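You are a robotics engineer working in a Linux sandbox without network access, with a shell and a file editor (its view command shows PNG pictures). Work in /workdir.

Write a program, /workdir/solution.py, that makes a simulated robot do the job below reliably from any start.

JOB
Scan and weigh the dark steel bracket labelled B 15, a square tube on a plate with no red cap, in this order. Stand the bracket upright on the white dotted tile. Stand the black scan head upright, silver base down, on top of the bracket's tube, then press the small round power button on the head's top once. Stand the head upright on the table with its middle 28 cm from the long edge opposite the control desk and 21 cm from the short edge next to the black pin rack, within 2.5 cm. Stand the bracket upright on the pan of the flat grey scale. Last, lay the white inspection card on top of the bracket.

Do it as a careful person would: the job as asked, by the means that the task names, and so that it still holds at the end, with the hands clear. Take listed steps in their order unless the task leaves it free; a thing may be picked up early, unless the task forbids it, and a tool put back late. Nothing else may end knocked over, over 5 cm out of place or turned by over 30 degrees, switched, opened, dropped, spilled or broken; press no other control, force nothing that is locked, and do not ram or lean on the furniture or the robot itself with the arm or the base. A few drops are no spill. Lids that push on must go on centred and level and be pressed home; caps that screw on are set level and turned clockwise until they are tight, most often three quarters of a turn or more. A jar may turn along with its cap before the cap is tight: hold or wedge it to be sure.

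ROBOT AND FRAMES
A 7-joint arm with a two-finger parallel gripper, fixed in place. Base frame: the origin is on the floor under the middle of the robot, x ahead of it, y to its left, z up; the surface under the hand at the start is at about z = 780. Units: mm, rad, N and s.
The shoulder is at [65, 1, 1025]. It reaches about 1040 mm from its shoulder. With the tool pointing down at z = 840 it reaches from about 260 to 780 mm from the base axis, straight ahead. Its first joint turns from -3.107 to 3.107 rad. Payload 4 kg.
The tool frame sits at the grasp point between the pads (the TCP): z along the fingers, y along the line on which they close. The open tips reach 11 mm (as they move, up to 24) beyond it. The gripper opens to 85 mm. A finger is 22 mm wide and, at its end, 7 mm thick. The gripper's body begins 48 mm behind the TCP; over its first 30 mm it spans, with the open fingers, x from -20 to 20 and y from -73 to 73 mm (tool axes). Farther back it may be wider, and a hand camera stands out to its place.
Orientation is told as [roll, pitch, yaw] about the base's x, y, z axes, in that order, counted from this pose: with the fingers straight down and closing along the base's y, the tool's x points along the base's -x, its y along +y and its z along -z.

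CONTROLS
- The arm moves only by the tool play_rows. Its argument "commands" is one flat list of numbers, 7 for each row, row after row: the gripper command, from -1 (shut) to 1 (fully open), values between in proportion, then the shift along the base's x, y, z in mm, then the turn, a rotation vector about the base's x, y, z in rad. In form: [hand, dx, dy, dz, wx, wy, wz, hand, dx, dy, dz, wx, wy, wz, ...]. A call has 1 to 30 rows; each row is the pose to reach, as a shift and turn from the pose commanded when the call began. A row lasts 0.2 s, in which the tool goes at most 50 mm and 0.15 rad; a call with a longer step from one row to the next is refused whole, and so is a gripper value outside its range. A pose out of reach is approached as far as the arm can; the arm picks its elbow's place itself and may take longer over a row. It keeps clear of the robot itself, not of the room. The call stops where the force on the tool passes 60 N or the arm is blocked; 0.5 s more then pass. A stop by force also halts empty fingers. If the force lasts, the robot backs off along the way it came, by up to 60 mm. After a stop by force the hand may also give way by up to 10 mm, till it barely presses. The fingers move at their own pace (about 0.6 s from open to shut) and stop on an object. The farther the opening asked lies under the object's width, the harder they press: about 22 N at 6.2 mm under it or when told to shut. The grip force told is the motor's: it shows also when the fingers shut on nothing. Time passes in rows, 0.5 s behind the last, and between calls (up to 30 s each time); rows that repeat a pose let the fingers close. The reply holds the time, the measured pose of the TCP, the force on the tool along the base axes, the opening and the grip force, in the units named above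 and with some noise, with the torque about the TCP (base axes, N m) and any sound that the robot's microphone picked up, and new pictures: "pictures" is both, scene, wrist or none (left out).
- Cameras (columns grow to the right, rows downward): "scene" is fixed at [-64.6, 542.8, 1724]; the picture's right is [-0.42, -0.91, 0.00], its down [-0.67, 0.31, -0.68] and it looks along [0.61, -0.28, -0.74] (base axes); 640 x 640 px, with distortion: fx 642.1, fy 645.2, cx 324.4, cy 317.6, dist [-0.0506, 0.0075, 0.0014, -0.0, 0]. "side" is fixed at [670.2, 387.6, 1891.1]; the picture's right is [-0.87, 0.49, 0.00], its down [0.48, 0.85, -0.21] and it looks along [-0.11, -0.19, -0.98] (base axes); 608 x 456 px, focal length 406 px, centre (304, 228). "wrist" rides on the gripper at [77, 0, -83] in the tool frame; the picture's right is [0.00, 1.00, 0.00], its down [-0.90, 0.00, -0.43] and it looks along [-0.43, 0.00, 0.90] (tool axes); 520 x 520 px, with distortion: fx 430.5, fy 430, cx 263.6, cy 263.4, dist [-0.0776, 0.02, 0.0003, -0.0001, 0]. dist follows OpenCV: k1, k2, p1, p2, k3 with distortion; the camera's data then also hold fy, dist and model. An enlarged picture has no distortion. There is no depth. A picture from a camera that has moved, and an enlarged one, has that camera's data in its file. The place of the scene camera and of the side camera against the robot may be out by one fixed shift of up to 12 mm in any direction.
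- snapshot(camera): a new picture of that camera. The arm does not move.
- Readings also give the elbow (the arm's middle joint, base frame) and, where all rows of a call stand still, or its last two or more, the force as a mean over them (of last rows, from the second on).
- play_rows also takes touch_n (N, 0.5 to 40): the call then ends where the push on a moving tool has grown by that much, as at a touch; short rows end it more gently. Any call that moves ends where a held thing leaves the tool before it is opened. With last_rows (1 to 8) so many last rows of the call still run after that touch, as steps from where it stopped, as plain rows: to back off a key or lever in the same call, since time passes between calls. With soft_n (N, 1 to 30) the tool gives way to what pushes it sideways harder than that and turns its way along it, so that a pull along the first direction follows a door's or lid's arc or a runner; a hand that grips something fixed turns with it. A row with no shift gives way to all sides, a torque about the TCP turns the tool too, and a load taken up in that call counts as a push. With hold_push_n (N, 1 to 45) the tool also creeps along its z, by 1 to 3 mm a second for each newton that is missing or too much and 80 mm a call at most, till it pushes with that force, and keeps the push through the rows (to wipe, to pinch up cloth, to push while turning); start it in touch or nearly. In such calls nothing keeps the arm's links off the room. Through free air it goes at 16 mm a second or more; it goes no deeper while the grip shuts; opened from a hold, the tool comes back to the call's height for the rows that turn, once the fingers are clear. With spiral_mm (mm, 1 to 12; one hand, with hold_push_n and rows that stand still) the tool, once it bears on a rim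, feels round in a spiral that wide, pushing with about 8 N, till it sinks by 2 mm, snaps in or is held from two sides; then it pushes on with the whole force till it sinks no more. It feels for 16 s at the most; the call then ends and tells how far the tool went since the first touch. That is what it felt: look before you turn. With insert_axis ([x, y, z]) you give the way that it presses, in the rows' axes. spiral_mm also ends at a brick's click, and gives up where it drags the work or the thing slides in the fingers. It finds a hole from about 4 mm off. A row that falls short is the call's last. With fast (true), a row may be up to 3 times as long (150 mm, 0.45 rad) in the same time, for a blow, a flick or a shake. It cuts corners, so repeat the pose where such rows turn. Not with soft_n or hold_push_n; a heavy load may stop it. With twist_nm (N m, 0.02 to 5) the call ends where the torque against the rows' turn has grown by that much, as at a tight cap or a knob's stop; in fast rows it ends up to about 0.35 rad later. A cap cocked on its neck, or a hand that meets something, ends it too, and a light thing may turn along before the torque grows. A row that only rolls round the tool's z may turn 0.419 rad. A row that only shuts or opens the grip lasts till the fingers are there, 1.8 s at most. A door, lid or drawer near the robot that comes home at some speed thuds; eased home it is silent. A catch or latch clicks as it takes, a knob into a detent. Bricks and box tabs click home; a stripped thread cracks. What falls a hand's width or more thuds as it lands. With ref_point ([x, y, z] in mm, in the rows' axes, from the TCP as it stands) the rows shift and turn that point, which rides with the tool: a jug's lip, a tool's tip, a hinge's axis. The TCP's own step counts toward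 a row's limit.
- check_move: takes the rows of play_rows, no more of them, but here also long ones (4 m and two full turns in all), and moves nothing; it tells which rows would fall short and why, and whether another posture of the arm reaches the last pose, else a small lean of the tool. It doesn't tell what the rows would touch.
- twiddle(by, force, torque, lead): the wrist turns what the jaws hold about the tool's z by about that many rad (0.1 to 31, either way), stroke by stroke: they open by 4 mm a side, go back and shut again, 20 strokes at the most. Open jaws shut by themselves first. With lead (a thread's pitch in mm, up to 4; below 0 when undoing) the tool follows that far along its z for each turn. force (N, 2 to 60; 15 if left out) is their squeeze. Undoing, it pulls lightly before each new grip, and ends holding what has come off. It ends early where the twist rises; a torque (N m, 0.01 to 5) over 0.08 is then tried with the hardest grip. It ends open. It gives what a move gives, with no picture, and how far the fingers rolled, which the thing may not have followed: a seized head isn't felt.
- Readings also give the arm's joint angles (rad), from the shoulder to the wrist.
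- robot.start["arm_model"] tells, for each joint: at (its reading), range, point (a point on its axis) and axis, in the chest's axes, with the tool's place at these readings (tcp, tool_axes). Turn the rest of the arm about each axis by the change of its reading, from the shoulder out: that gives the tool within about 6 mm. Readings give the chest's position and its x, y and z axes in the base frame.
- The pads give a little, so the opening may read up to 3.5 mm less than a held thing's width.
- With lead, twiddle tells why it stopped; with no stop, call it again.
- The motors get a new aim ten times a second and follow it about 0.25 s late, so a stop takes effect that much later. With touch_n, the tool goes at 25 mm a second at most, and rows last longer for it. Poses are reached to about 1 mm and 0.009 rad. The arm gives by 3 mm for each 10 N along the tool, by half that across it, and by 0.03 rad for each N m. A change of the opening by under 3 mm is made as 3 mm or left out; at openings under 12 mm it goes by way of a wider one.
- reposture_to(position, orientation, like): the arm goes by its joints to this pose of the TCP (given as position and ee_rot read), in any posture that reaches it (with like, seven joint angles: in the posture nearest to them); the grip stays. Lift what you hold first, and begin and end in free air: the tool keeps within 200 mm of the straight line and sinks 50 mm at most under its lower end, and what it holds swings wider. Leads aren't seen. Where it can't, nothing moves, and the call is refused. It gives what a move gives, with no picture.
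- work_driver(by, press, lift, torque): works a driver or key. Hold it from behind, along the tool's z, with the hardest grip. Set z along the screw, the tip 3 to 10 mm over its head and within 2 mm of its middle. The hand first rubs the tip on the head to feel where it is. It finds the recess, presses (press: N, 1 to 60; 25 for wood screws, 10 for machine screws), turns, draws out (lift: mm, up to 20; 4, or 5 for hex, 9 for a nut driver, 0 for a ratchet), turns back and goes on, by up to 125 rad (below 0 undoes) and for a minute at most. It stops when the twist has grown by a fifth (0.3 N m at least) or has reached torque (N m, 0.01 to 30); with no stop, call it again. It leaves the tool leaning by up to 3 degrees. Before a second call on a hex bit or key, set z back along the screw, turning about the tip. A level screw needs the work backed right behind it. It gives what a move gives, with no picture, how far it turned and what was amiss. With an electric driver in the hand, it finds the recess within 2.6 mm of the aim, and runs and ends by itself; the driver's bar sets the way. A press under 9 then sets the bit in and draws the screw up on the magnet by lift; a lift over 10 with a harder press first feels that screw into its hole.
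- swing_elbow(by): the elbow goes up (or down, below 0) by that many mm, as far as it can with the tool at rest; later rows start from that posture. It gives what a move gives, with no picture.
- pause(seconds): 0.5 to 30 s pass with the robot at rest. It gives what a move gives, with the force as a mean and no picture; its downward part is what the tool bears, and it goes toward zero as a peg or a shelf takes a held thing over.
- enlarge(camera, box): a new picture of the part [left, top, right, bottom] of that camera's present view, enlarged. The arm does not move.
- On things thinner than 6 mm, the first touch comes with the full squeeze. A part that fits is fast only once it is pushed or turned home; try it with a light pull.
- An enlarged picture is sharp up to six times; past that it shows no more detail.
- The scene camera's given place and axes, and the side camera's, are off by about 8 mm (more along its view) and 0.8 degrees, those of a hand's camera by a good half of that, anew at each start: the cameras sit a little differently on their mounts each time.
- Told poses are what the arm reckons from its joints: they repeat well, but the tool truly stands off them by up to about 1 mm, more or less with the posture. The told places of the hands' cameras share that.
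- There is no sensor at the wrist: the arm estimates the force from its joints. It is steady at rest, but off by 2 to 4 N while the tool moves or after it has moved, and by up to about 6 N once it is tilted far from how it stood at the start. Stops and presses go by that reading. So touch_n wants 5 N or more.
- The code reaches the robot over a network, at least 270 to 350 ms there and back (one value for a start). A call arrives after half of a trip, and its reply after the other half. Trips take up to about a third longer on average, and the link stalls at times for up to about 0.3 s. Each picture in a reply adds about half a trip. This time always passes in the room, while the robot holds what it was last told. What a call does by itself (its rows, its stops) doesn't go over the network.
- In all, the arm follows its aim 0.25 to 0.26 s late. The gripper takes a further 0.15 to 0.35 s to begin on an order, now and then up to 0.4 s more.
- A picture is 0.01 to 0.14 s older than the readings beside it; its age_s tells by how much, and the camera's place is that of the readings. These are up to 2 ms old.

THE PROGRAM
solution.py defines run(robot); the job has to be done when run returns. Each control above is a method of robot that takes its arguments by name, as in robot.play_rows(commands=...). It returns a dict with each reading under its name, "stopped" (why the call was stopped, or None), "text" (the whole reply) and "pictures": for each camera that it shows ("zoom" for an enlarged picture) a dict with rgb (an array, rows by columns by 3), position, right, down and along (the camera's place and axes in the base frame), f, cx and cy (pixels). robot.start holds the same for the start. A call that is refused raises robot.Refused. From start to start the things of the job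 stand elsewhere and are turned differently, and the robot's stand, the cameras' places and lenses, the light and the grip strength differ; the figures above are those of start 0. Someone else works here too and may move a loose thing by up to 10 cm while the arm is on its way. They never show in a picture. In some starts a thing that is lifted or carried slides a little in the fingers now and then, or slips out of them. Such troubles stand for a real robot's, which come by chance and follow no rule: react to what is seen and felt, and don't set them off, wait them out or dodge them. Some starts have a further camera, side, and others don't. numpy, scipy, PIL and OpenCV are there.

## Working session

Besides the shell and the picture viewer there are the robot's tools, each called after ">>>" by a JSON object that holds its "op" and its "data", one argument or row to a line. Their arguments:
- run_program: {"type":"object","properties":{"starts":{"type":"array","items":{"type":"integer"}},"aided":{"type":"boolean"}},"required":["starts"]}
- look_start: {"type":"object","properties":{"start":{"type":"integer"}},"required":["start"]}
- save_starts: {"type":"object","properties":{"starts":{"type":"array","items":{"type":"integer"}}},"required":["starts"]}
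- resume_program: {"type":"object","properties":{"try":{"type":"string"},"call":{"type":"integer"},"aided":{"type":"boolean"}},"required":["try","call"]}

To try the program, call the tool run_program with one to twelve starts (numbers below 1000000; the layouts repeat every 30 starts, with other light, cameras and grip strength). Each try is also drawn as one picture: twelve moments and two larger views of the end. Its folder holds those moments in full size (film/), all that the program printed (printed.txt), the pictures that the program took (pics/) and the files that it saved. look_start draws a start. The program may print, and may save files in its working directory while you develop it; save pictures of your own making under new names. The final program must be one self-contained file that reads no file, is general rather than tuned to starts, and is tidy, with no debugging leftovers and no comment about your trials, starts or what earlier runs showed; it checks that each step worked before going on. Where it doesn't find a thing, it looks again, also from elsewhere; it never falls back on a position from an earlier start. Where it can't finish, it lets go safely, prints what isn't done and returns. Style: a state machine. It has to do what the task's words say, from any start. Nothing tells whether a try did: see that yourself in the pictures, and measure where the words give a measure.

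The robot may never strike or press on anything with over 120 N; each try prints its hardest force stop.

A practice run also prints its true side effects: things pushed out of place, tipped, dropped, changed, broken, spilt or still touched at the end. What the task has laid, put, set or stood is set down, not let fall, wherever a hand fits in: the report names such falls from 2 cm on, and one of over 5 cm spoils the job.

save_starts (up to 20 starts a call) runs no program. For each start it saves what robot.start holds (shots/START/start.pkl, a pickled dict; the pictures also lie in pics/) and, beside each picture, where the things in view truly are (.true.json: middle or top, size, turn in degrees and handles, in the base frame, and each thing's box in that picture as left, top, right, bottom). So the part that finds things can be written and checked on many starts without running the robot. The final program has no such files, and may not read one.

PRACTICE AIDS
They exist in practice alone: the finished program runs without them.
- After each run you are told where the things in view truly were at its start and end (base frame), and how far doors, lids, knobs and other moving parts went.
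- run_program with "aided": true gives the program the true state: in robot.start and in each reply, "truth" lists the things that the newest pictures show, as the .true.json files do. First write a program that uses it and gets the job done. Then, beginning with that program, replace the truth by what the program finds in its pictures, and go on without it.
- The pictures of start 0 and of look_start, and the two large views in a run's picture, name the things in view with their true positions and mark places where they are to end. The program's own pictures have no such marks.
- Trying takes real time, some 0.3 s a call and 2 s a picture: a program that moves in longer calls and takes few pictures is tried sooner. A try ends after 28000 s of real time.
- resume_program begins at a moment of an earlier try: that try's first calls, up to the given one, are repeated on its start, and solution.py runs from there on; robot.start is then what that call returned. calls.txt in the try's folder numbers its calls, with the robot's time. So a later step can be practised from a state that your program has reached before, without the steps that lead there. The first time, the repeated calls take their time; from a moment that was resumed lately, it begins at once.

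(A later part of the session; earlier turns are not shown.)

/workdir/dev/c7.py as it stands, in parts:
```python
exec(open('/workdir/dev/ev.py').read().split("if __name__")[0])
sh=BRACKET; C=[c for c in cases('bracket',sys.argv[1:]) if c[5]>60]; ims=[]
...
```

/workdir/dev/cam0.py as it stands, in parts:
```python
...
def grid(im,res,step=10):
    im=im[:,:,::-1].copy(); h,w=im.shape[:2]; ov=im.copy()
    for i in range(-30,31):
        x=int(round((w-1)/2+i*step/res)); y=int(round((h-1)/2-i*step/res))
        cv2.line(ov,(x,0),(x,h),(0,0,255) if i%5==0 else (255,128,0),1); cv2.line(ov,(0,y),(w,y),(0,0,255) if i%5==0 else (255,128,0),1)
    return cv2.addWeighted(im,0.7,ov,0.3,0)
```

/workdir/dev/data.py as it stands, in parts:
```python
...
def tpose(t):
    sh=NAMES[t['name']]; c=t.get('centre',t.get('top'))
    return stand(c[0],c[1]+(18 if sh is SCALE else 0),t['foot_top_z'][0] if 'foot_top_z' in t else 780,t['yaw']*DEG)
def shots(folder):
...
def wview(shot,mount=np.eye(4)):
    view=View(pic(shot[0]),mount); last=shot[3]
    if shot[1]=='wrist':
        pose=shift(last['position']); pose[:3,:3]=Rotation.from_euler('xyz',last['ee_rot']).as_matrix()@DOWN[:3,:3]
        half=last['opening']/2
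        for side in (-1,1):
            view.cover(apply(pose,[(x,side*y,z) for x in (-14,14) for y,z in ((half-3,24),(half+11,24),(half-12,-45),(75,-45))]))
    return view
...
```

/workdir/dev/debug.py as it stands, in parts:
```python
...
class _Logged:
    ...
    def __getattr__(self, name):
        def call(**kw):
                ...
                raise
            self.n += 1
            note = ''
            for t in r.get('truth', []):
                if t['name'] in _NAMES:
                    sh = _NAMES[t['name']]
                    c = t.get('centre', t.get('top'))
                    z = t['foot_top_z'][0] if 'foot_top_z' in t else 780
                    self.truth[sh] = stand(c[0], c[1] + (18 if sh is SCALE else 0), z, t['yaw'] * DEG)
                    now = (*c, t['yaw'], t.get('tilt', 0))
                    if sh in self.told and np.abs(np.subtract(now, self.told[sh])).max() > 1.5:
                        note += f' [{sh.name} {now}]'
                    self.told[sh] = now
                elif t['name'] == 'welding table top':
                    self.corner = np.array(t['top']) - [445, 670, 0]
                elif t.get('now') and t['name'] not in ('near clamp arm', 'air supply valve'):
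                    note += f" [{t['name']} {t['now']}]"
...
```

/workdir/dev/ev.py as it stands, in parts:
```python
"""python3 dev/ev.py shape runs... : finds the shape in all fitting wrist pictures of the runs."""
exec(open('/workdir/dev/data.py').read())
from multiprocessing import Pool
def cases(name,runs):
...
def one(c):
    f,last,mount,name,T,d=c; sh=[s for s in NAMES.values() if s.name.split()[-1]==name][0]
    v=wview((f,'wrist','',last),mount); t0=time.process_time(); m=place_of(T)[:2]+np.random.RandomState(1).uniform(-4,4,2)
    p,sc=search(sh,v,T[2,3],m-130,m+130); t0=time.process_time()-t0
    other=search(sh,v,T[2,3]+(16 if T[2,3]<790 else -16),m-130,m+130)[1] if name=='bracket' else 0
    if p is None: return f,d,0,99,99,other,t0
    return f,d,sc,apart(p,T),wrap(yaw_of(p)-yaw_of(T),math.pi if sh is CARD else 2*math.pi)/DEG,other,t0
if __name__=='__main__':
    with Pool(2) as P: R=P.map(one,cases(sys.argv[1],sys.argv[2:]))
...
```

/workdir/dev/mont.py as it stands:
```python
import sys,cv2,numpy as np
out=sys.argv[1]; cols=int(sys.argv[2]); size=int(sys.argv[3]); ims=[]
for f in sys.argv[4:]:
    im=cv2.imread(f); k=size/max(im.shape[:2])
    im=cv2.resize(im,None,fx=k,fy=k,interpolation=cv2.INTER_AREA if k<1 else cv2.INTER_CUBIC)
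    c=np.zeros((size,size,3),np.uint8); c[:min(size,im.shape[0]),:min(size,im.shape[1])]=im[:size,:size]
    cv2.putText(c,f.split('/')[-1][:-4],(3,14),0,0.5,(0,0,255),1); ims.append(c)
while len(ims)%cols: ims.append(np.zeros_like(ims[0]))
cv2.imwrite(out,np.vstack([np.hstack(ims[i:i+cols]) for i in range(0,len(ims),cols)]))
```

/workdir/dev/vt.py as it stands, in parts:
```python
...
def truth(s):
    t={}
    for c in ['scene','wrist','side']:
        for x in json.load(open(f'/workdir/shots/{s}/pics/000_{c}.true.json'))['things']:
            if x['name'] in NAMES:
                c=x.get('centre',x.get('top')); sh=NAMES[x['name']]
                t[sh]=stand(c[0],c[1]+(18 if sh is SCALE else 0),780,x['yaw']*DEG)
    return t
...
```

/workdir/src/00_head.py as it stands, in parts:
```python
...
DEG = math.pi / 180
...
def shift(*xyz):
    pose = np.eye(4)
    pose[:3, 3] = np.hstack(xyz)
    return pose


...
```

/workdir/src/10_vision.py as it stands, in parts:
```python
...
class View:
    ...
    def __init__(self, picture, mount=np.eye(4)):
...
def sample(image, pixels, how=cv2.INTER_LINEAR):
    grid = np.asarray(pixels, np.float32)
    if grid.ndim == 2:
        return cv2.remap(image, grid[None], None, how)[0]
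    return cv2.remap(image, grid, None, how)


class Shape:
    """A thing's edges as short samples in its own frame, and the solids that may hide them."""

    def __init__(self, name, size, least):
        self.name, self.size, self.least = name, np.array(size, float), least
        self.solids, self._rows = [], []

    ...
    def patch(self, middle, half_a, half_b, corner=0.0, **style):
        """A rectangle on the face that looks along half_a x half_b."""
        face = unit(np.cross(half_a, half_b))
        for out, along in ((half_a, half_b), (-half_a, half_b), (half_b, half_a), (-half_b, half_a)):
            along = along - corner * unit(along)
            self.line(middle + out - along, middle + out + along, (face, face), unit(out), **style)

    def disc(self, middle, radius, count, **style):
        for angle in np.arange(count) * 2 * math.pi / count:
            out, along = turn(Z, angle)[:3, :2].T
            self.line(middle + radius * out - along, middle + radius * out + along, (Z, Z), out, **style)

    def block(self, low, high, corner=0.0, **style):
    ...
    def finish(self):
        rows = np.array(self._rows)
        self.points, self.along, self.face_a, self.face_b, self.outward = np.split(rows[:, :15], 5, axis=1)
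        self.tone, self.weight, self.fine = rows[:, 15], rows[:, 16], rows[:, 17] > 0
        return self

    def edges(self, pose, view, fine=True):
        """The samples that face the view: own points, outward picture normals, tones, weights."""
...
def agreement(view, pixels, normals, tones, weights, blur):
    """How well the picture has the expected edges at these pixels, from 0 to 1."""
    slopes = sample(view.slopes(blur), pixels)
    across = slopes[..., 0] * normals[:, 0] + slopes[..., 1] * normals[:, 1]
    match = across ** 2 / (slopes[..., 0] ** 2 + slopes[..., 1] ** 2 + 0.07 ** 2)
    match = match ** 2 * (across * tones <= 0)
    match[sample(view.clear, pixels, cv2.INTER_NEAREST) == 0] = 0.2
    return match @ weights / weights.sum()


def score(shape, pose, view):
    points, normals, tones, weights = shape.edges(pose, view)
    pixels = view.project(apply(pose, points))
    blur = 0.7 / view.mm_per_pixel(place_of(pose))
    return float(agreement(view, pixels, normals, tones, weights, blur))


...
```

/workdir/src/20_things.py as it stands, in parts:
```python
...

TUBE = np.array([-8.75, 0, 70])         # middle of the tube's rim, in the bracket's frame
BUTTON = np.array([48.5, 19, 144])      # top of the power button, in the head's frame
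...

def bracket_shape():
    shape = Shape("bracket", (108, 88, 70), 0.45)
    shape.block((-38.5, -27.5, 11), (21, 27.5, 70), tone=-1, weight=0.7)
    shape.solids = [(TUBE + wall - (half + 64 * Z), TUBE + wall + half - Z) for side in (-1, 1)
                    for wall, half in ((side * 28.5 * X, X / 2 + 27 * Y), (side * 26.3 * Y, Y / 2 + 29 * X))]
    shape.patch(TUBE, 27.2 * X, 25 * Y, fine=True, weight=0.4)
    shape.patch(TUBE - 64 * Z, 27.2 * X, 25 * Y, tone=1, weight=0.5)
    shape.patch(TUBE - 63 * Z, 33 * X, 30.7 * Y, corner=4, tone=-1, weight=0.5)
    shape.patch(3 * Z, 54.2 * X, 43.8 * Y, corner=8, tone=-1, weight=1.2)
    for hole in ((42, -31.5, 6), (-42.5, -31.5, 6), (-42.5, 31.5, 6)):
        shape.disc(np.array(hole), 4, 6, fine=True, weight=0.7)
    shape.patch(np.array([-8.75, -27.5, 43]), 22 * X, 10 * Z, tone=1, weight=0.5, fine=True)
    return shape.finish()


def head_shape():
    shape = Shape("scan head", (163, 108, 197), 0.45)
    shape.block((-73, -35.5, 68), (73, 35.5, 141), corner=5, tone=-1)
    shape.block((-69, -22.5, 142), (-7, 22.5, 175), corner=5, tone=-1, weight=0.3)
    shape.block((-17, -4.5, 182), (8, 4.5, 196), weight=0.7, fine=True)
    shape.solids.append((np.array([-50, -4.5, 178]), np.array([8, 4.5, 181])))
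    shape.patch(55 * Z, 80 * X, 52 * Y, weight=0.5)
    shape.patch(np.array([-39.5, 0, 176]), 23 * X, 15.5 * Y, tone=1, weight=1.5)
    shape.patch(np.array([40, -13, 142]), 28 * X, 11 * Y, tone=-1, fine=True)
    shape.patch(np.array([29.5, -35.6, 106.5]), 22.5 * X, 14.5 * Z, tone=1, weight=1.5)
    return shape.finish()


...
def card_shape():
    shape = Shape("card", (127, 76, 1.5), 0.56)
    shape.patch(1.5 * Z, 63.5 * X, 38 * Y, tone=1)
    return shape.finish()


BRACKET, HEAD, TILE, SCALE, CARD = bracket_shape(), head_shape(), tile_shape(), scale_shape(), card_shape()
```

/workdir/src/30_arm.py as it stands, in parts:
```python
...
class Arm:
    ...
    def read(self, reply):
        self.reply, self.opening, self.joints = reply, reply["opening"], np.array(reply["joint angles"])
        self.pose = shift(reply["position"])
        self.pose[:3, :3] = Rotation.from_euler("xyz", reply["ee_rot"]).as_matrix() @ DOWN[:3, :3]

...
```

View /workdir/v/a.png

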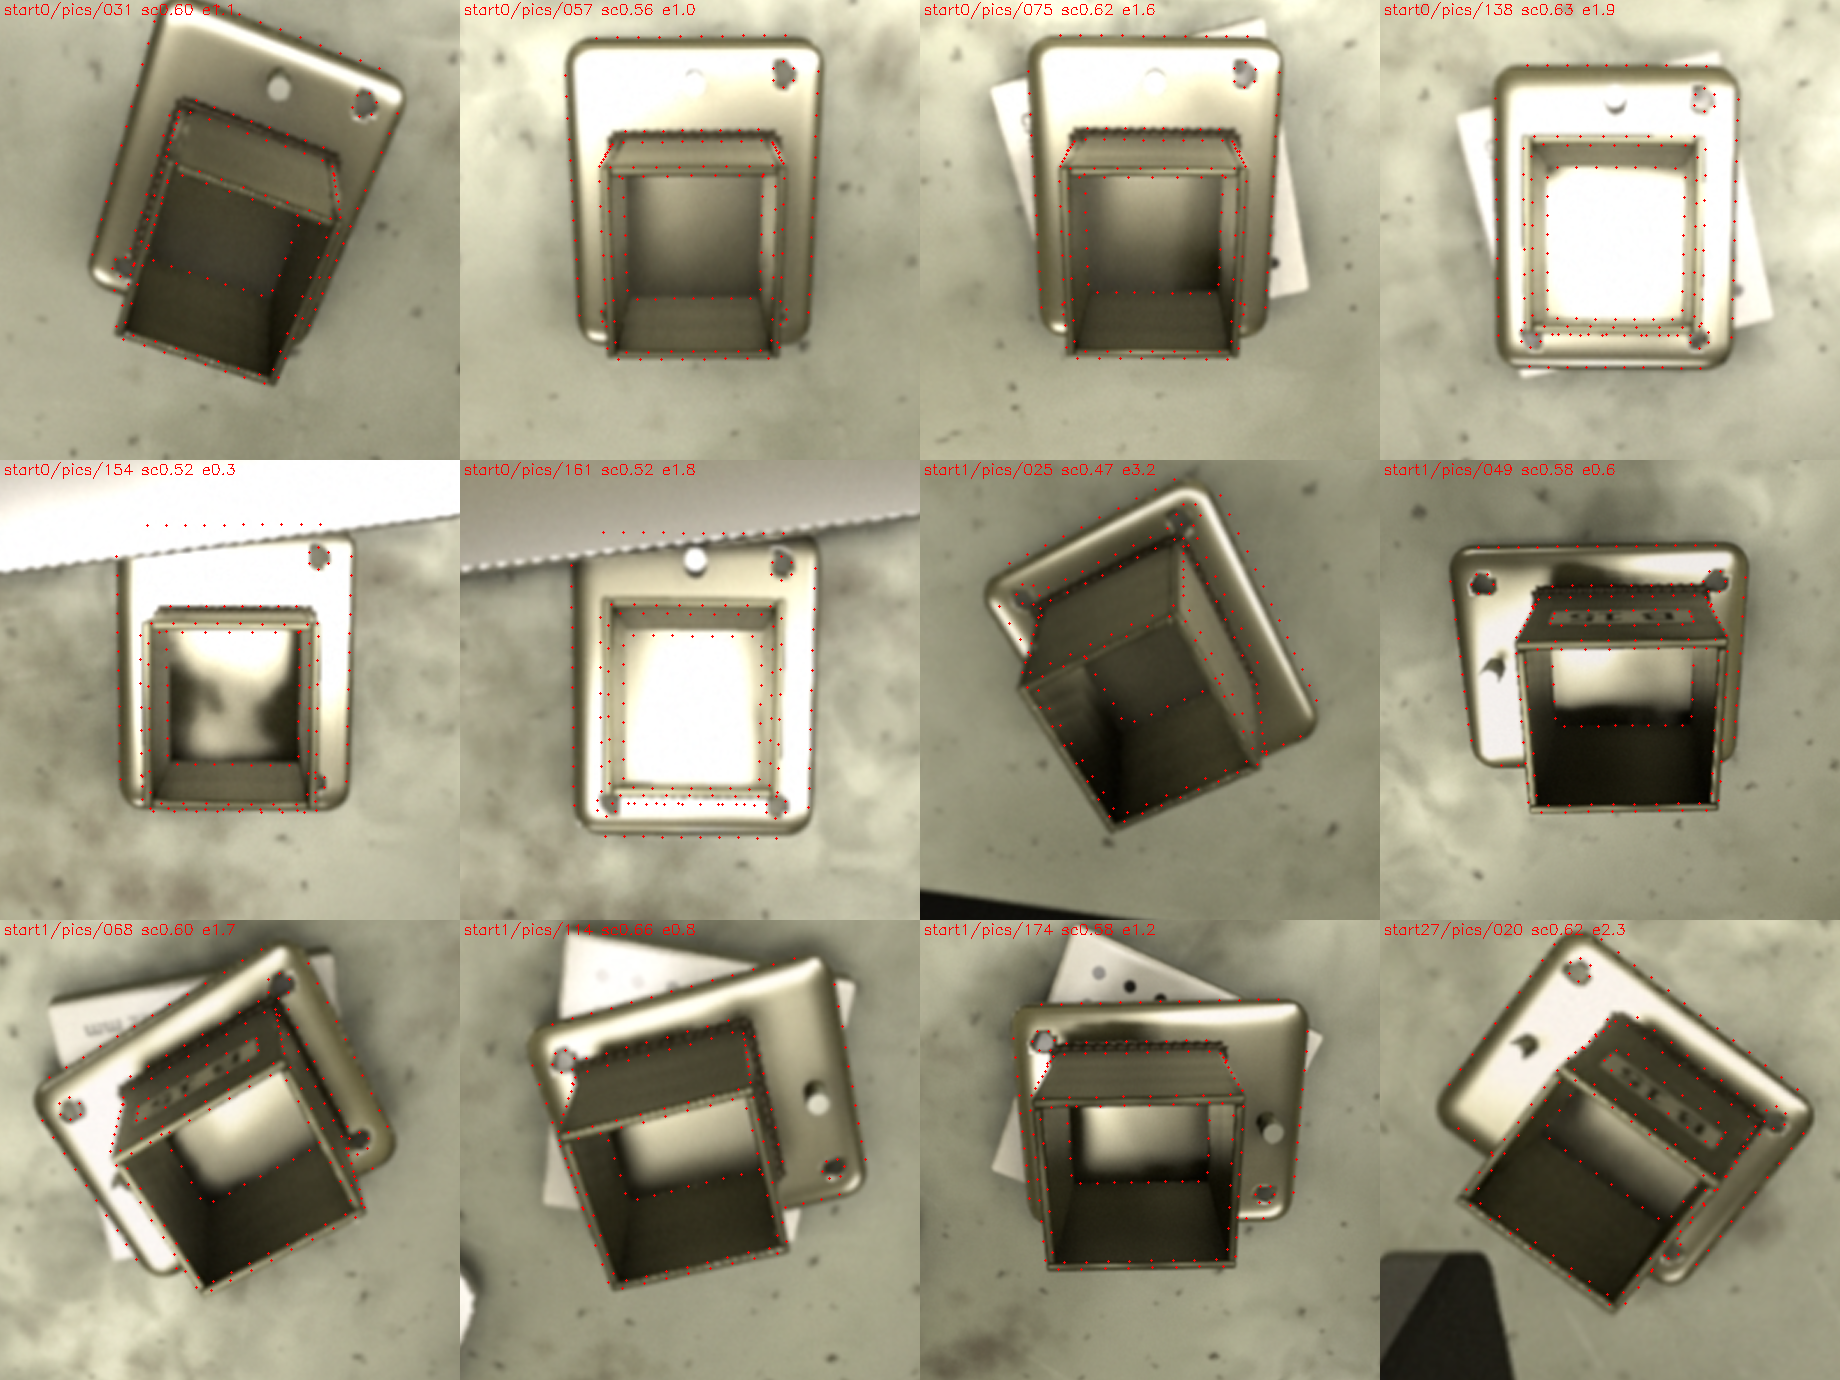

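```bash
cd /workdir; export OMP_NUM_THREADS=1 OPENBLAS_NUM_THREADS=1; cat > dev/c8.py <<'E'
exec(open('/workdir/dev/ev.py').read().split("if __name__")[0])
sh=BRACKET; C=[c for c in cases('bracket',sys.argv[1:]) if c[5]>60]; D=[]
for f,last,mount,name,T,d in C:
    v=wview((f,'wrist','',last),mount); D.append((v,T))
def part(kind,hx,hy,z,tone,cx=-8.75):
    s=Shape('b',(108,88,70),0); s.solids=BRACKET.solids
    s.patch(np.array([cx,0,z]),hx*X,hy*Y,corner=8 if kind=='plate' else 2,tone=tone); return s.finish()
def mean(s): return np.mean([score(s,T,v) if len(s.edges(T,v)[0]) else 0 for v,T in D])
for kind,hx,hy,z,cx in (('plate',54,44,3,0),('rim',29.75,27.5,70,-8.75),('inner',27.2,25,70,-8.75),('floor',27.2,25,6,-8.75),('weld',33,30.7,7,-8.75)):
    for tone in (-1,1,0):
        r=[(mean(part(kind,hx+d,hy+d,z+dz,tone,cx)),d,dz) for d in np.arange(-5,2.1,0.7) for dz in ((-2,0,2,4) if z<20 else (0,))]
        print(kind,tone,'at0 %.2f'%mean(part(kind,hx,hy,z,tone,cx)),'best %.2f d %.1f dz %.0f'%max(r))
E
python3 dev/c8.py 13
```

```text
plate -1 at0 0.49 best 0.72 d 1.3 dz -2
plate 1 at0 0.24 best 0.64 d -2.2 dz -2
plate 0 at0 0.72 best 0.77 d -0.8 dz 4
rim -1 at0 0.51 best 0.61 d -0.8 dz 0
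rim 1 at0 0.18 best 0.20 d -2.2 dz 0
rim 0 at0 0.69 best 0.76 d -0.8 dz 0
inner -1 at0 0.50 best 0.60 d 1.3 dz 0
inner 1 at0 0.19 best 0.20 d 0.6 dz 0
inner 0 at0 0.69 best 0.78 d 1.3 dz 0
floor -1 at0 0.36 best 0.36 d 0.6 dz -2
floor 1 at0 0.22 best 0.62 d 2.0 dz -2
floor 0 at0 0.58 best 0.66 d 2.0 dz -2
weld -1 at0 0.67 best 0.75 d 0.6 dz -2
weld 1 at0 0.05 best 0.65 d -2.9 dz 0
weld 0 at0 0.71 best 0.78 d -0.1 dz -2
```

```bash
cd /workdir; export OMP_NUM_THREADS=1 OPENBLAS_NUM_THREADS=1; python3 - <<'E'
def sub(f,a,b):
    s=open(f).read(); assert s.count(a)==1,(f,a,s.count(a)); open(f,'w').write(s.replace(a,b))
f='/workdir/src/20_things.py'
s=open(f).read()
a=s.index("def bracket_shape"); b=s.index("def head_shape(")
s=s[:a]+'''def bracket_shape():
    """Its origin is under the tube's middle; the plate reaches farther on one side."""
    shape, plate = Shape("bracket", (124, 96, 70), 0.45, period=90 * DEG), 8.75 * X
    shape.block((-29.3, -27.1, 10), (29.3, 27.1, 70), tone=-1, weight=0.7)
    shape.patch(TUBE, 27.9 * X, 25.7 * Y, fine=True, weight=0.5)
    shape.patch(5 * Z, 33.3 * X, 31 * Y, corner=4, tone=-1, weight=0.5, fine=True)
    shape.patch(plate + 2 * Z, 54.8 * X, 44.6 * Y, corner=8, tone=-1)
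    shape.patch(plate + 3 * Z, 51.6 * X, 41.6 * Y, corner=8, tone=1, weight=0.5, fine=True)
    for hole in ((42, -31.5, 6), (-42.5, -31.5, 6), (-42.5, 31.5, 6)):
        shape.disc(plate + hole, 4, 6, fine=True, weight=0.7)
    shape.patch(np.array([0, -27.5, 43]), 22 * X, 10 * Z, tone=1, weight=0.5, fine=True)
    return shape.finish()


'''+s[b:]
open(f,'w').write(s)
sub(f,"TUBE = np.array([-8.75, 0, 70])         #","TUBE = np.array([0.0, 0, 70])           #")
sub(f,'Shape("card", (127, 76, 1.5), 0.56)','Shape("card", (127, 76, 1.5), 0.56, period=180 * DEG)')
f='/workdir/src/10_vision.py'
sub(f,'''    def __init__(self, name, size, least):
        self.name, self.size, self.least = name, np.array(size, float), least
''','''    def __init__(self, name, size, least, period=2 * math.pi):
        """least: the lowest score that counts as seen.  period: a turn that makes no difference."""
        self.name, self.size, self.least, self.period = name, np.array(size, float), least, period
''')
sub('/workdir/dev/data.py',"else 780,t['yaw']*DEG)","else 780,t['yaw']*DEG)@shift(-8.75*(sh is BRACKET),0,0)")
sub('/workdir/dev/debug.py',"z, t['yaw'] * DEG)","z, t['yaw'] * DEG) @ shift(-8.75 * (sh is BRACKET), 0, 0)")
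sub('/workdir/dev/ev.py',"math.pi if sh is CARD else 2*math.pi","2*math.pi if sh is BRACKET else sh.period")
sub('/workdir/dev/vt.py',"780,x['yaw']*DEG)","780,x['yaw']*DEG)@shift(-8.75*(sh is BRACKET),0,0)")
E
python3 dev/ev.py bracket 13; for n in head tile scale card; do echo $n; python3 dev/ev.py $n 13; done
```

```text
d 0-30: n 6 score [0.33 0.35 0.44 0.56] err [ 1.76 38.27 73.31] yaw [ 0.67 45.43 90.01] level margin [0.03 0.04 0.13] t 0.22
d 90-170: n 7 score [0.62 0.63 0.68 0.73] err [1.15 1.58 1.6 ] yaw [0.41 0.71 0.74] level margin [0.2  0.2  0.26] t 0.27
d 170-600: n 28 score [0.45 0.57 0.66 0.77] err [1.1  1.95 2.35] yaw [0.39 0.82 1.22] level margin [-0.02  0.08  0.19] t 0.29
013_start1/pics/043_wrist.png d 333 sc 0.45 err 2.3 yaw 0.4 other 0.41
013_start0/pics/159_wrist.png d 278 sc 0.57 err 2.3 yaw 0.9 other 0.59
head
tile
d 170-600: n 7 score [0.63 0.73 0.89 0.95] err [0.74 1.29 1.32] yaw [0.45 0.65 0.72] level margin [0.63 0.73 0.89] t 0.19
scale
d 170-600: n 14 score [0.16 0.17 0.59 0.84] err [  2.24 141.46 195.41] yaw [  0.57 152.51 179.49] level margin [0.16 0.17 0.59] t 0.36
013_start1/pics/155_wrist.png d 307 sc 0.16 err 144.3 yaw -98.3 other 0.00
013_start0/pics/086_wrist.png d 360 sc 0.16 err 195.4 yaw -62.8 other 0.00
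013_start1/pics/077_wrist.png d 373 sc 0.18 err 134.8 yaw -10.7 other 0.00
013_start27/pics/095_wrist.png d 376 sc 0.45 err 36.2 yaw 175.8 other 0.00
013_start27/pics/136_wrist.png d 351 sc 0.45 err 2.4 yaw 179.5 other 0.00
card
d 90-170: n 6 score [0.91 0.91 0.92 0.97] err [0.9  1.26 1.42] yaw [0.17 0.59 0.89] level margin [0.91 0.91 0.92] t 0.16
d 170-600: n 19 score [0.47 0.81 0.92 0.97] err [ 0.78  1.33 62.77] yaw [0.11 0.7  5.44] level margin [0.47 0.81 0.92] t 0.17
013_start1/pics/282_wrist.png d 261 sc 0.47 err 62.8 yaw 5.4 other 0.00multiprocessing.pool.RemoteTraceback: 
"""
Traceback (most recent call last):
  File "/workdir/dev/ev.py", line 24, in one
    p,sc=search(sh,v,T[2,3],m-130,m+130); t0=time.process_time()-t0
         ~~~~~~^^^^^^^^^^^^^^^^^^^^^^^^^
  File "<string>", line 305, in search
  File "<string>", line 272, in best_shift
  File "<string>", line 203, in agreement
  File "<string>", line 135, in sample
cv2.error: OpenCV(4.12.0) /io/opencv/modules/imgproc/src/imgwarp.cpp:1703: error: (-215:Assertion failed) !_map1.empty() in function 'remap'

"""

The above exception was the direct cause of the following exception:

Traceback (most recent call last):
  File "/workdir/dev/ev.py", line 29, in <module>
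    with Pool(2) as P: R=P.map(one,cases(sys.argv[1],sys.argv[2:]))
                         ~~~~~^^^^^^^^^^^^^^^^^^^^^^^^^^^^^^^^^^^^^
cv2.error: OpenCV(4.12.0) /io/opencv/modules/imgproc/src/imgwarp.cpp:1703: error: (-215:Assertion failed) !_map1.empty() in function 'remap'
```

```bash
cd /workdir; export OMP_NUM_THREADS=1 OPENBLAS_NUM_THREADS=1; python3 - <<'E'
def sub(f,a,b):
    s=open(f).read(); assert s.count(a)==1,(f,a,s.count(a)); open(f,'w').write(s.replace(a,b))
f='/workdir/src/10_vision.py'
sub(f,'''    grid = np.asarray(pixels, np.float32)
    if grid.ndim == 2:
        return cv2.remap(image, grid[None], None, how)[0]
    return cv2.remap(image, grid, None, how)
''','''    grid = np.asarray(pixels, np.float32)
    form = grid.shape[:-1] + image.shape[2:]
    return cv2.remap(image, grid.reshape(len(grid), -1, 2), None, how).reshape(form) if grid.size else np.zeros(form)
''')
sub(f,"    return match @ weights / weights.sum()","    return match @ weights / max(weights.sum(), 10)")
E
python3 dev/ev.py head 13; python3 dev/mont.py v/a.png 4 480 runs/013_start27/pics/{095,136}_wrist.png runs/013_start1/pics/{282,284}_wrist.png
```

```text
d 0-30: n 6 score [0.21 0.23 0.25 0.3 ] err [61.22 76.99 88.21] yaw [19.19 54.13 66.43] level margin [0.21 0.23 0.25] t 0.35
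d 90-170: n 6 score [0.48 0.51 0.71 0.81] err [1.3  1.6  1.64] yaw [  0.35  89.99 179.28] level margin [0.48 0.51 0.71] t 0.55
d 170-600: n 17 score [0.75 0.77 0.84 0.89] err [1.13 1.57 2.05] yaw [0.38 0.63 1.22] level margin [0.75 0.77 0.84] t 0.63
013_start27/pics/095_wrist.png d 117 sc 0.48 err 0.8 yaw 179.3 other 0.00
013_start1/pics/073_wrist.png d 119 sc 0.54 err 1.3 yaw -0.2 other 0.00[ WARN:0@0.037] global loadsave.cpp:275 findDecoder imread_('runs/013_start1/pics/284_wrist.png'): can't open/read file: check file path/integrity
Traceback (most recent call last):
  File "/workdir/dev/mont.py", line 4, in <module>
    im=cv2.imread(f); k=size/max(im.shape[:2])
                                 ^^^^^^^^
AttributeError: 'NoneType' object has no attribute 'shape'
```

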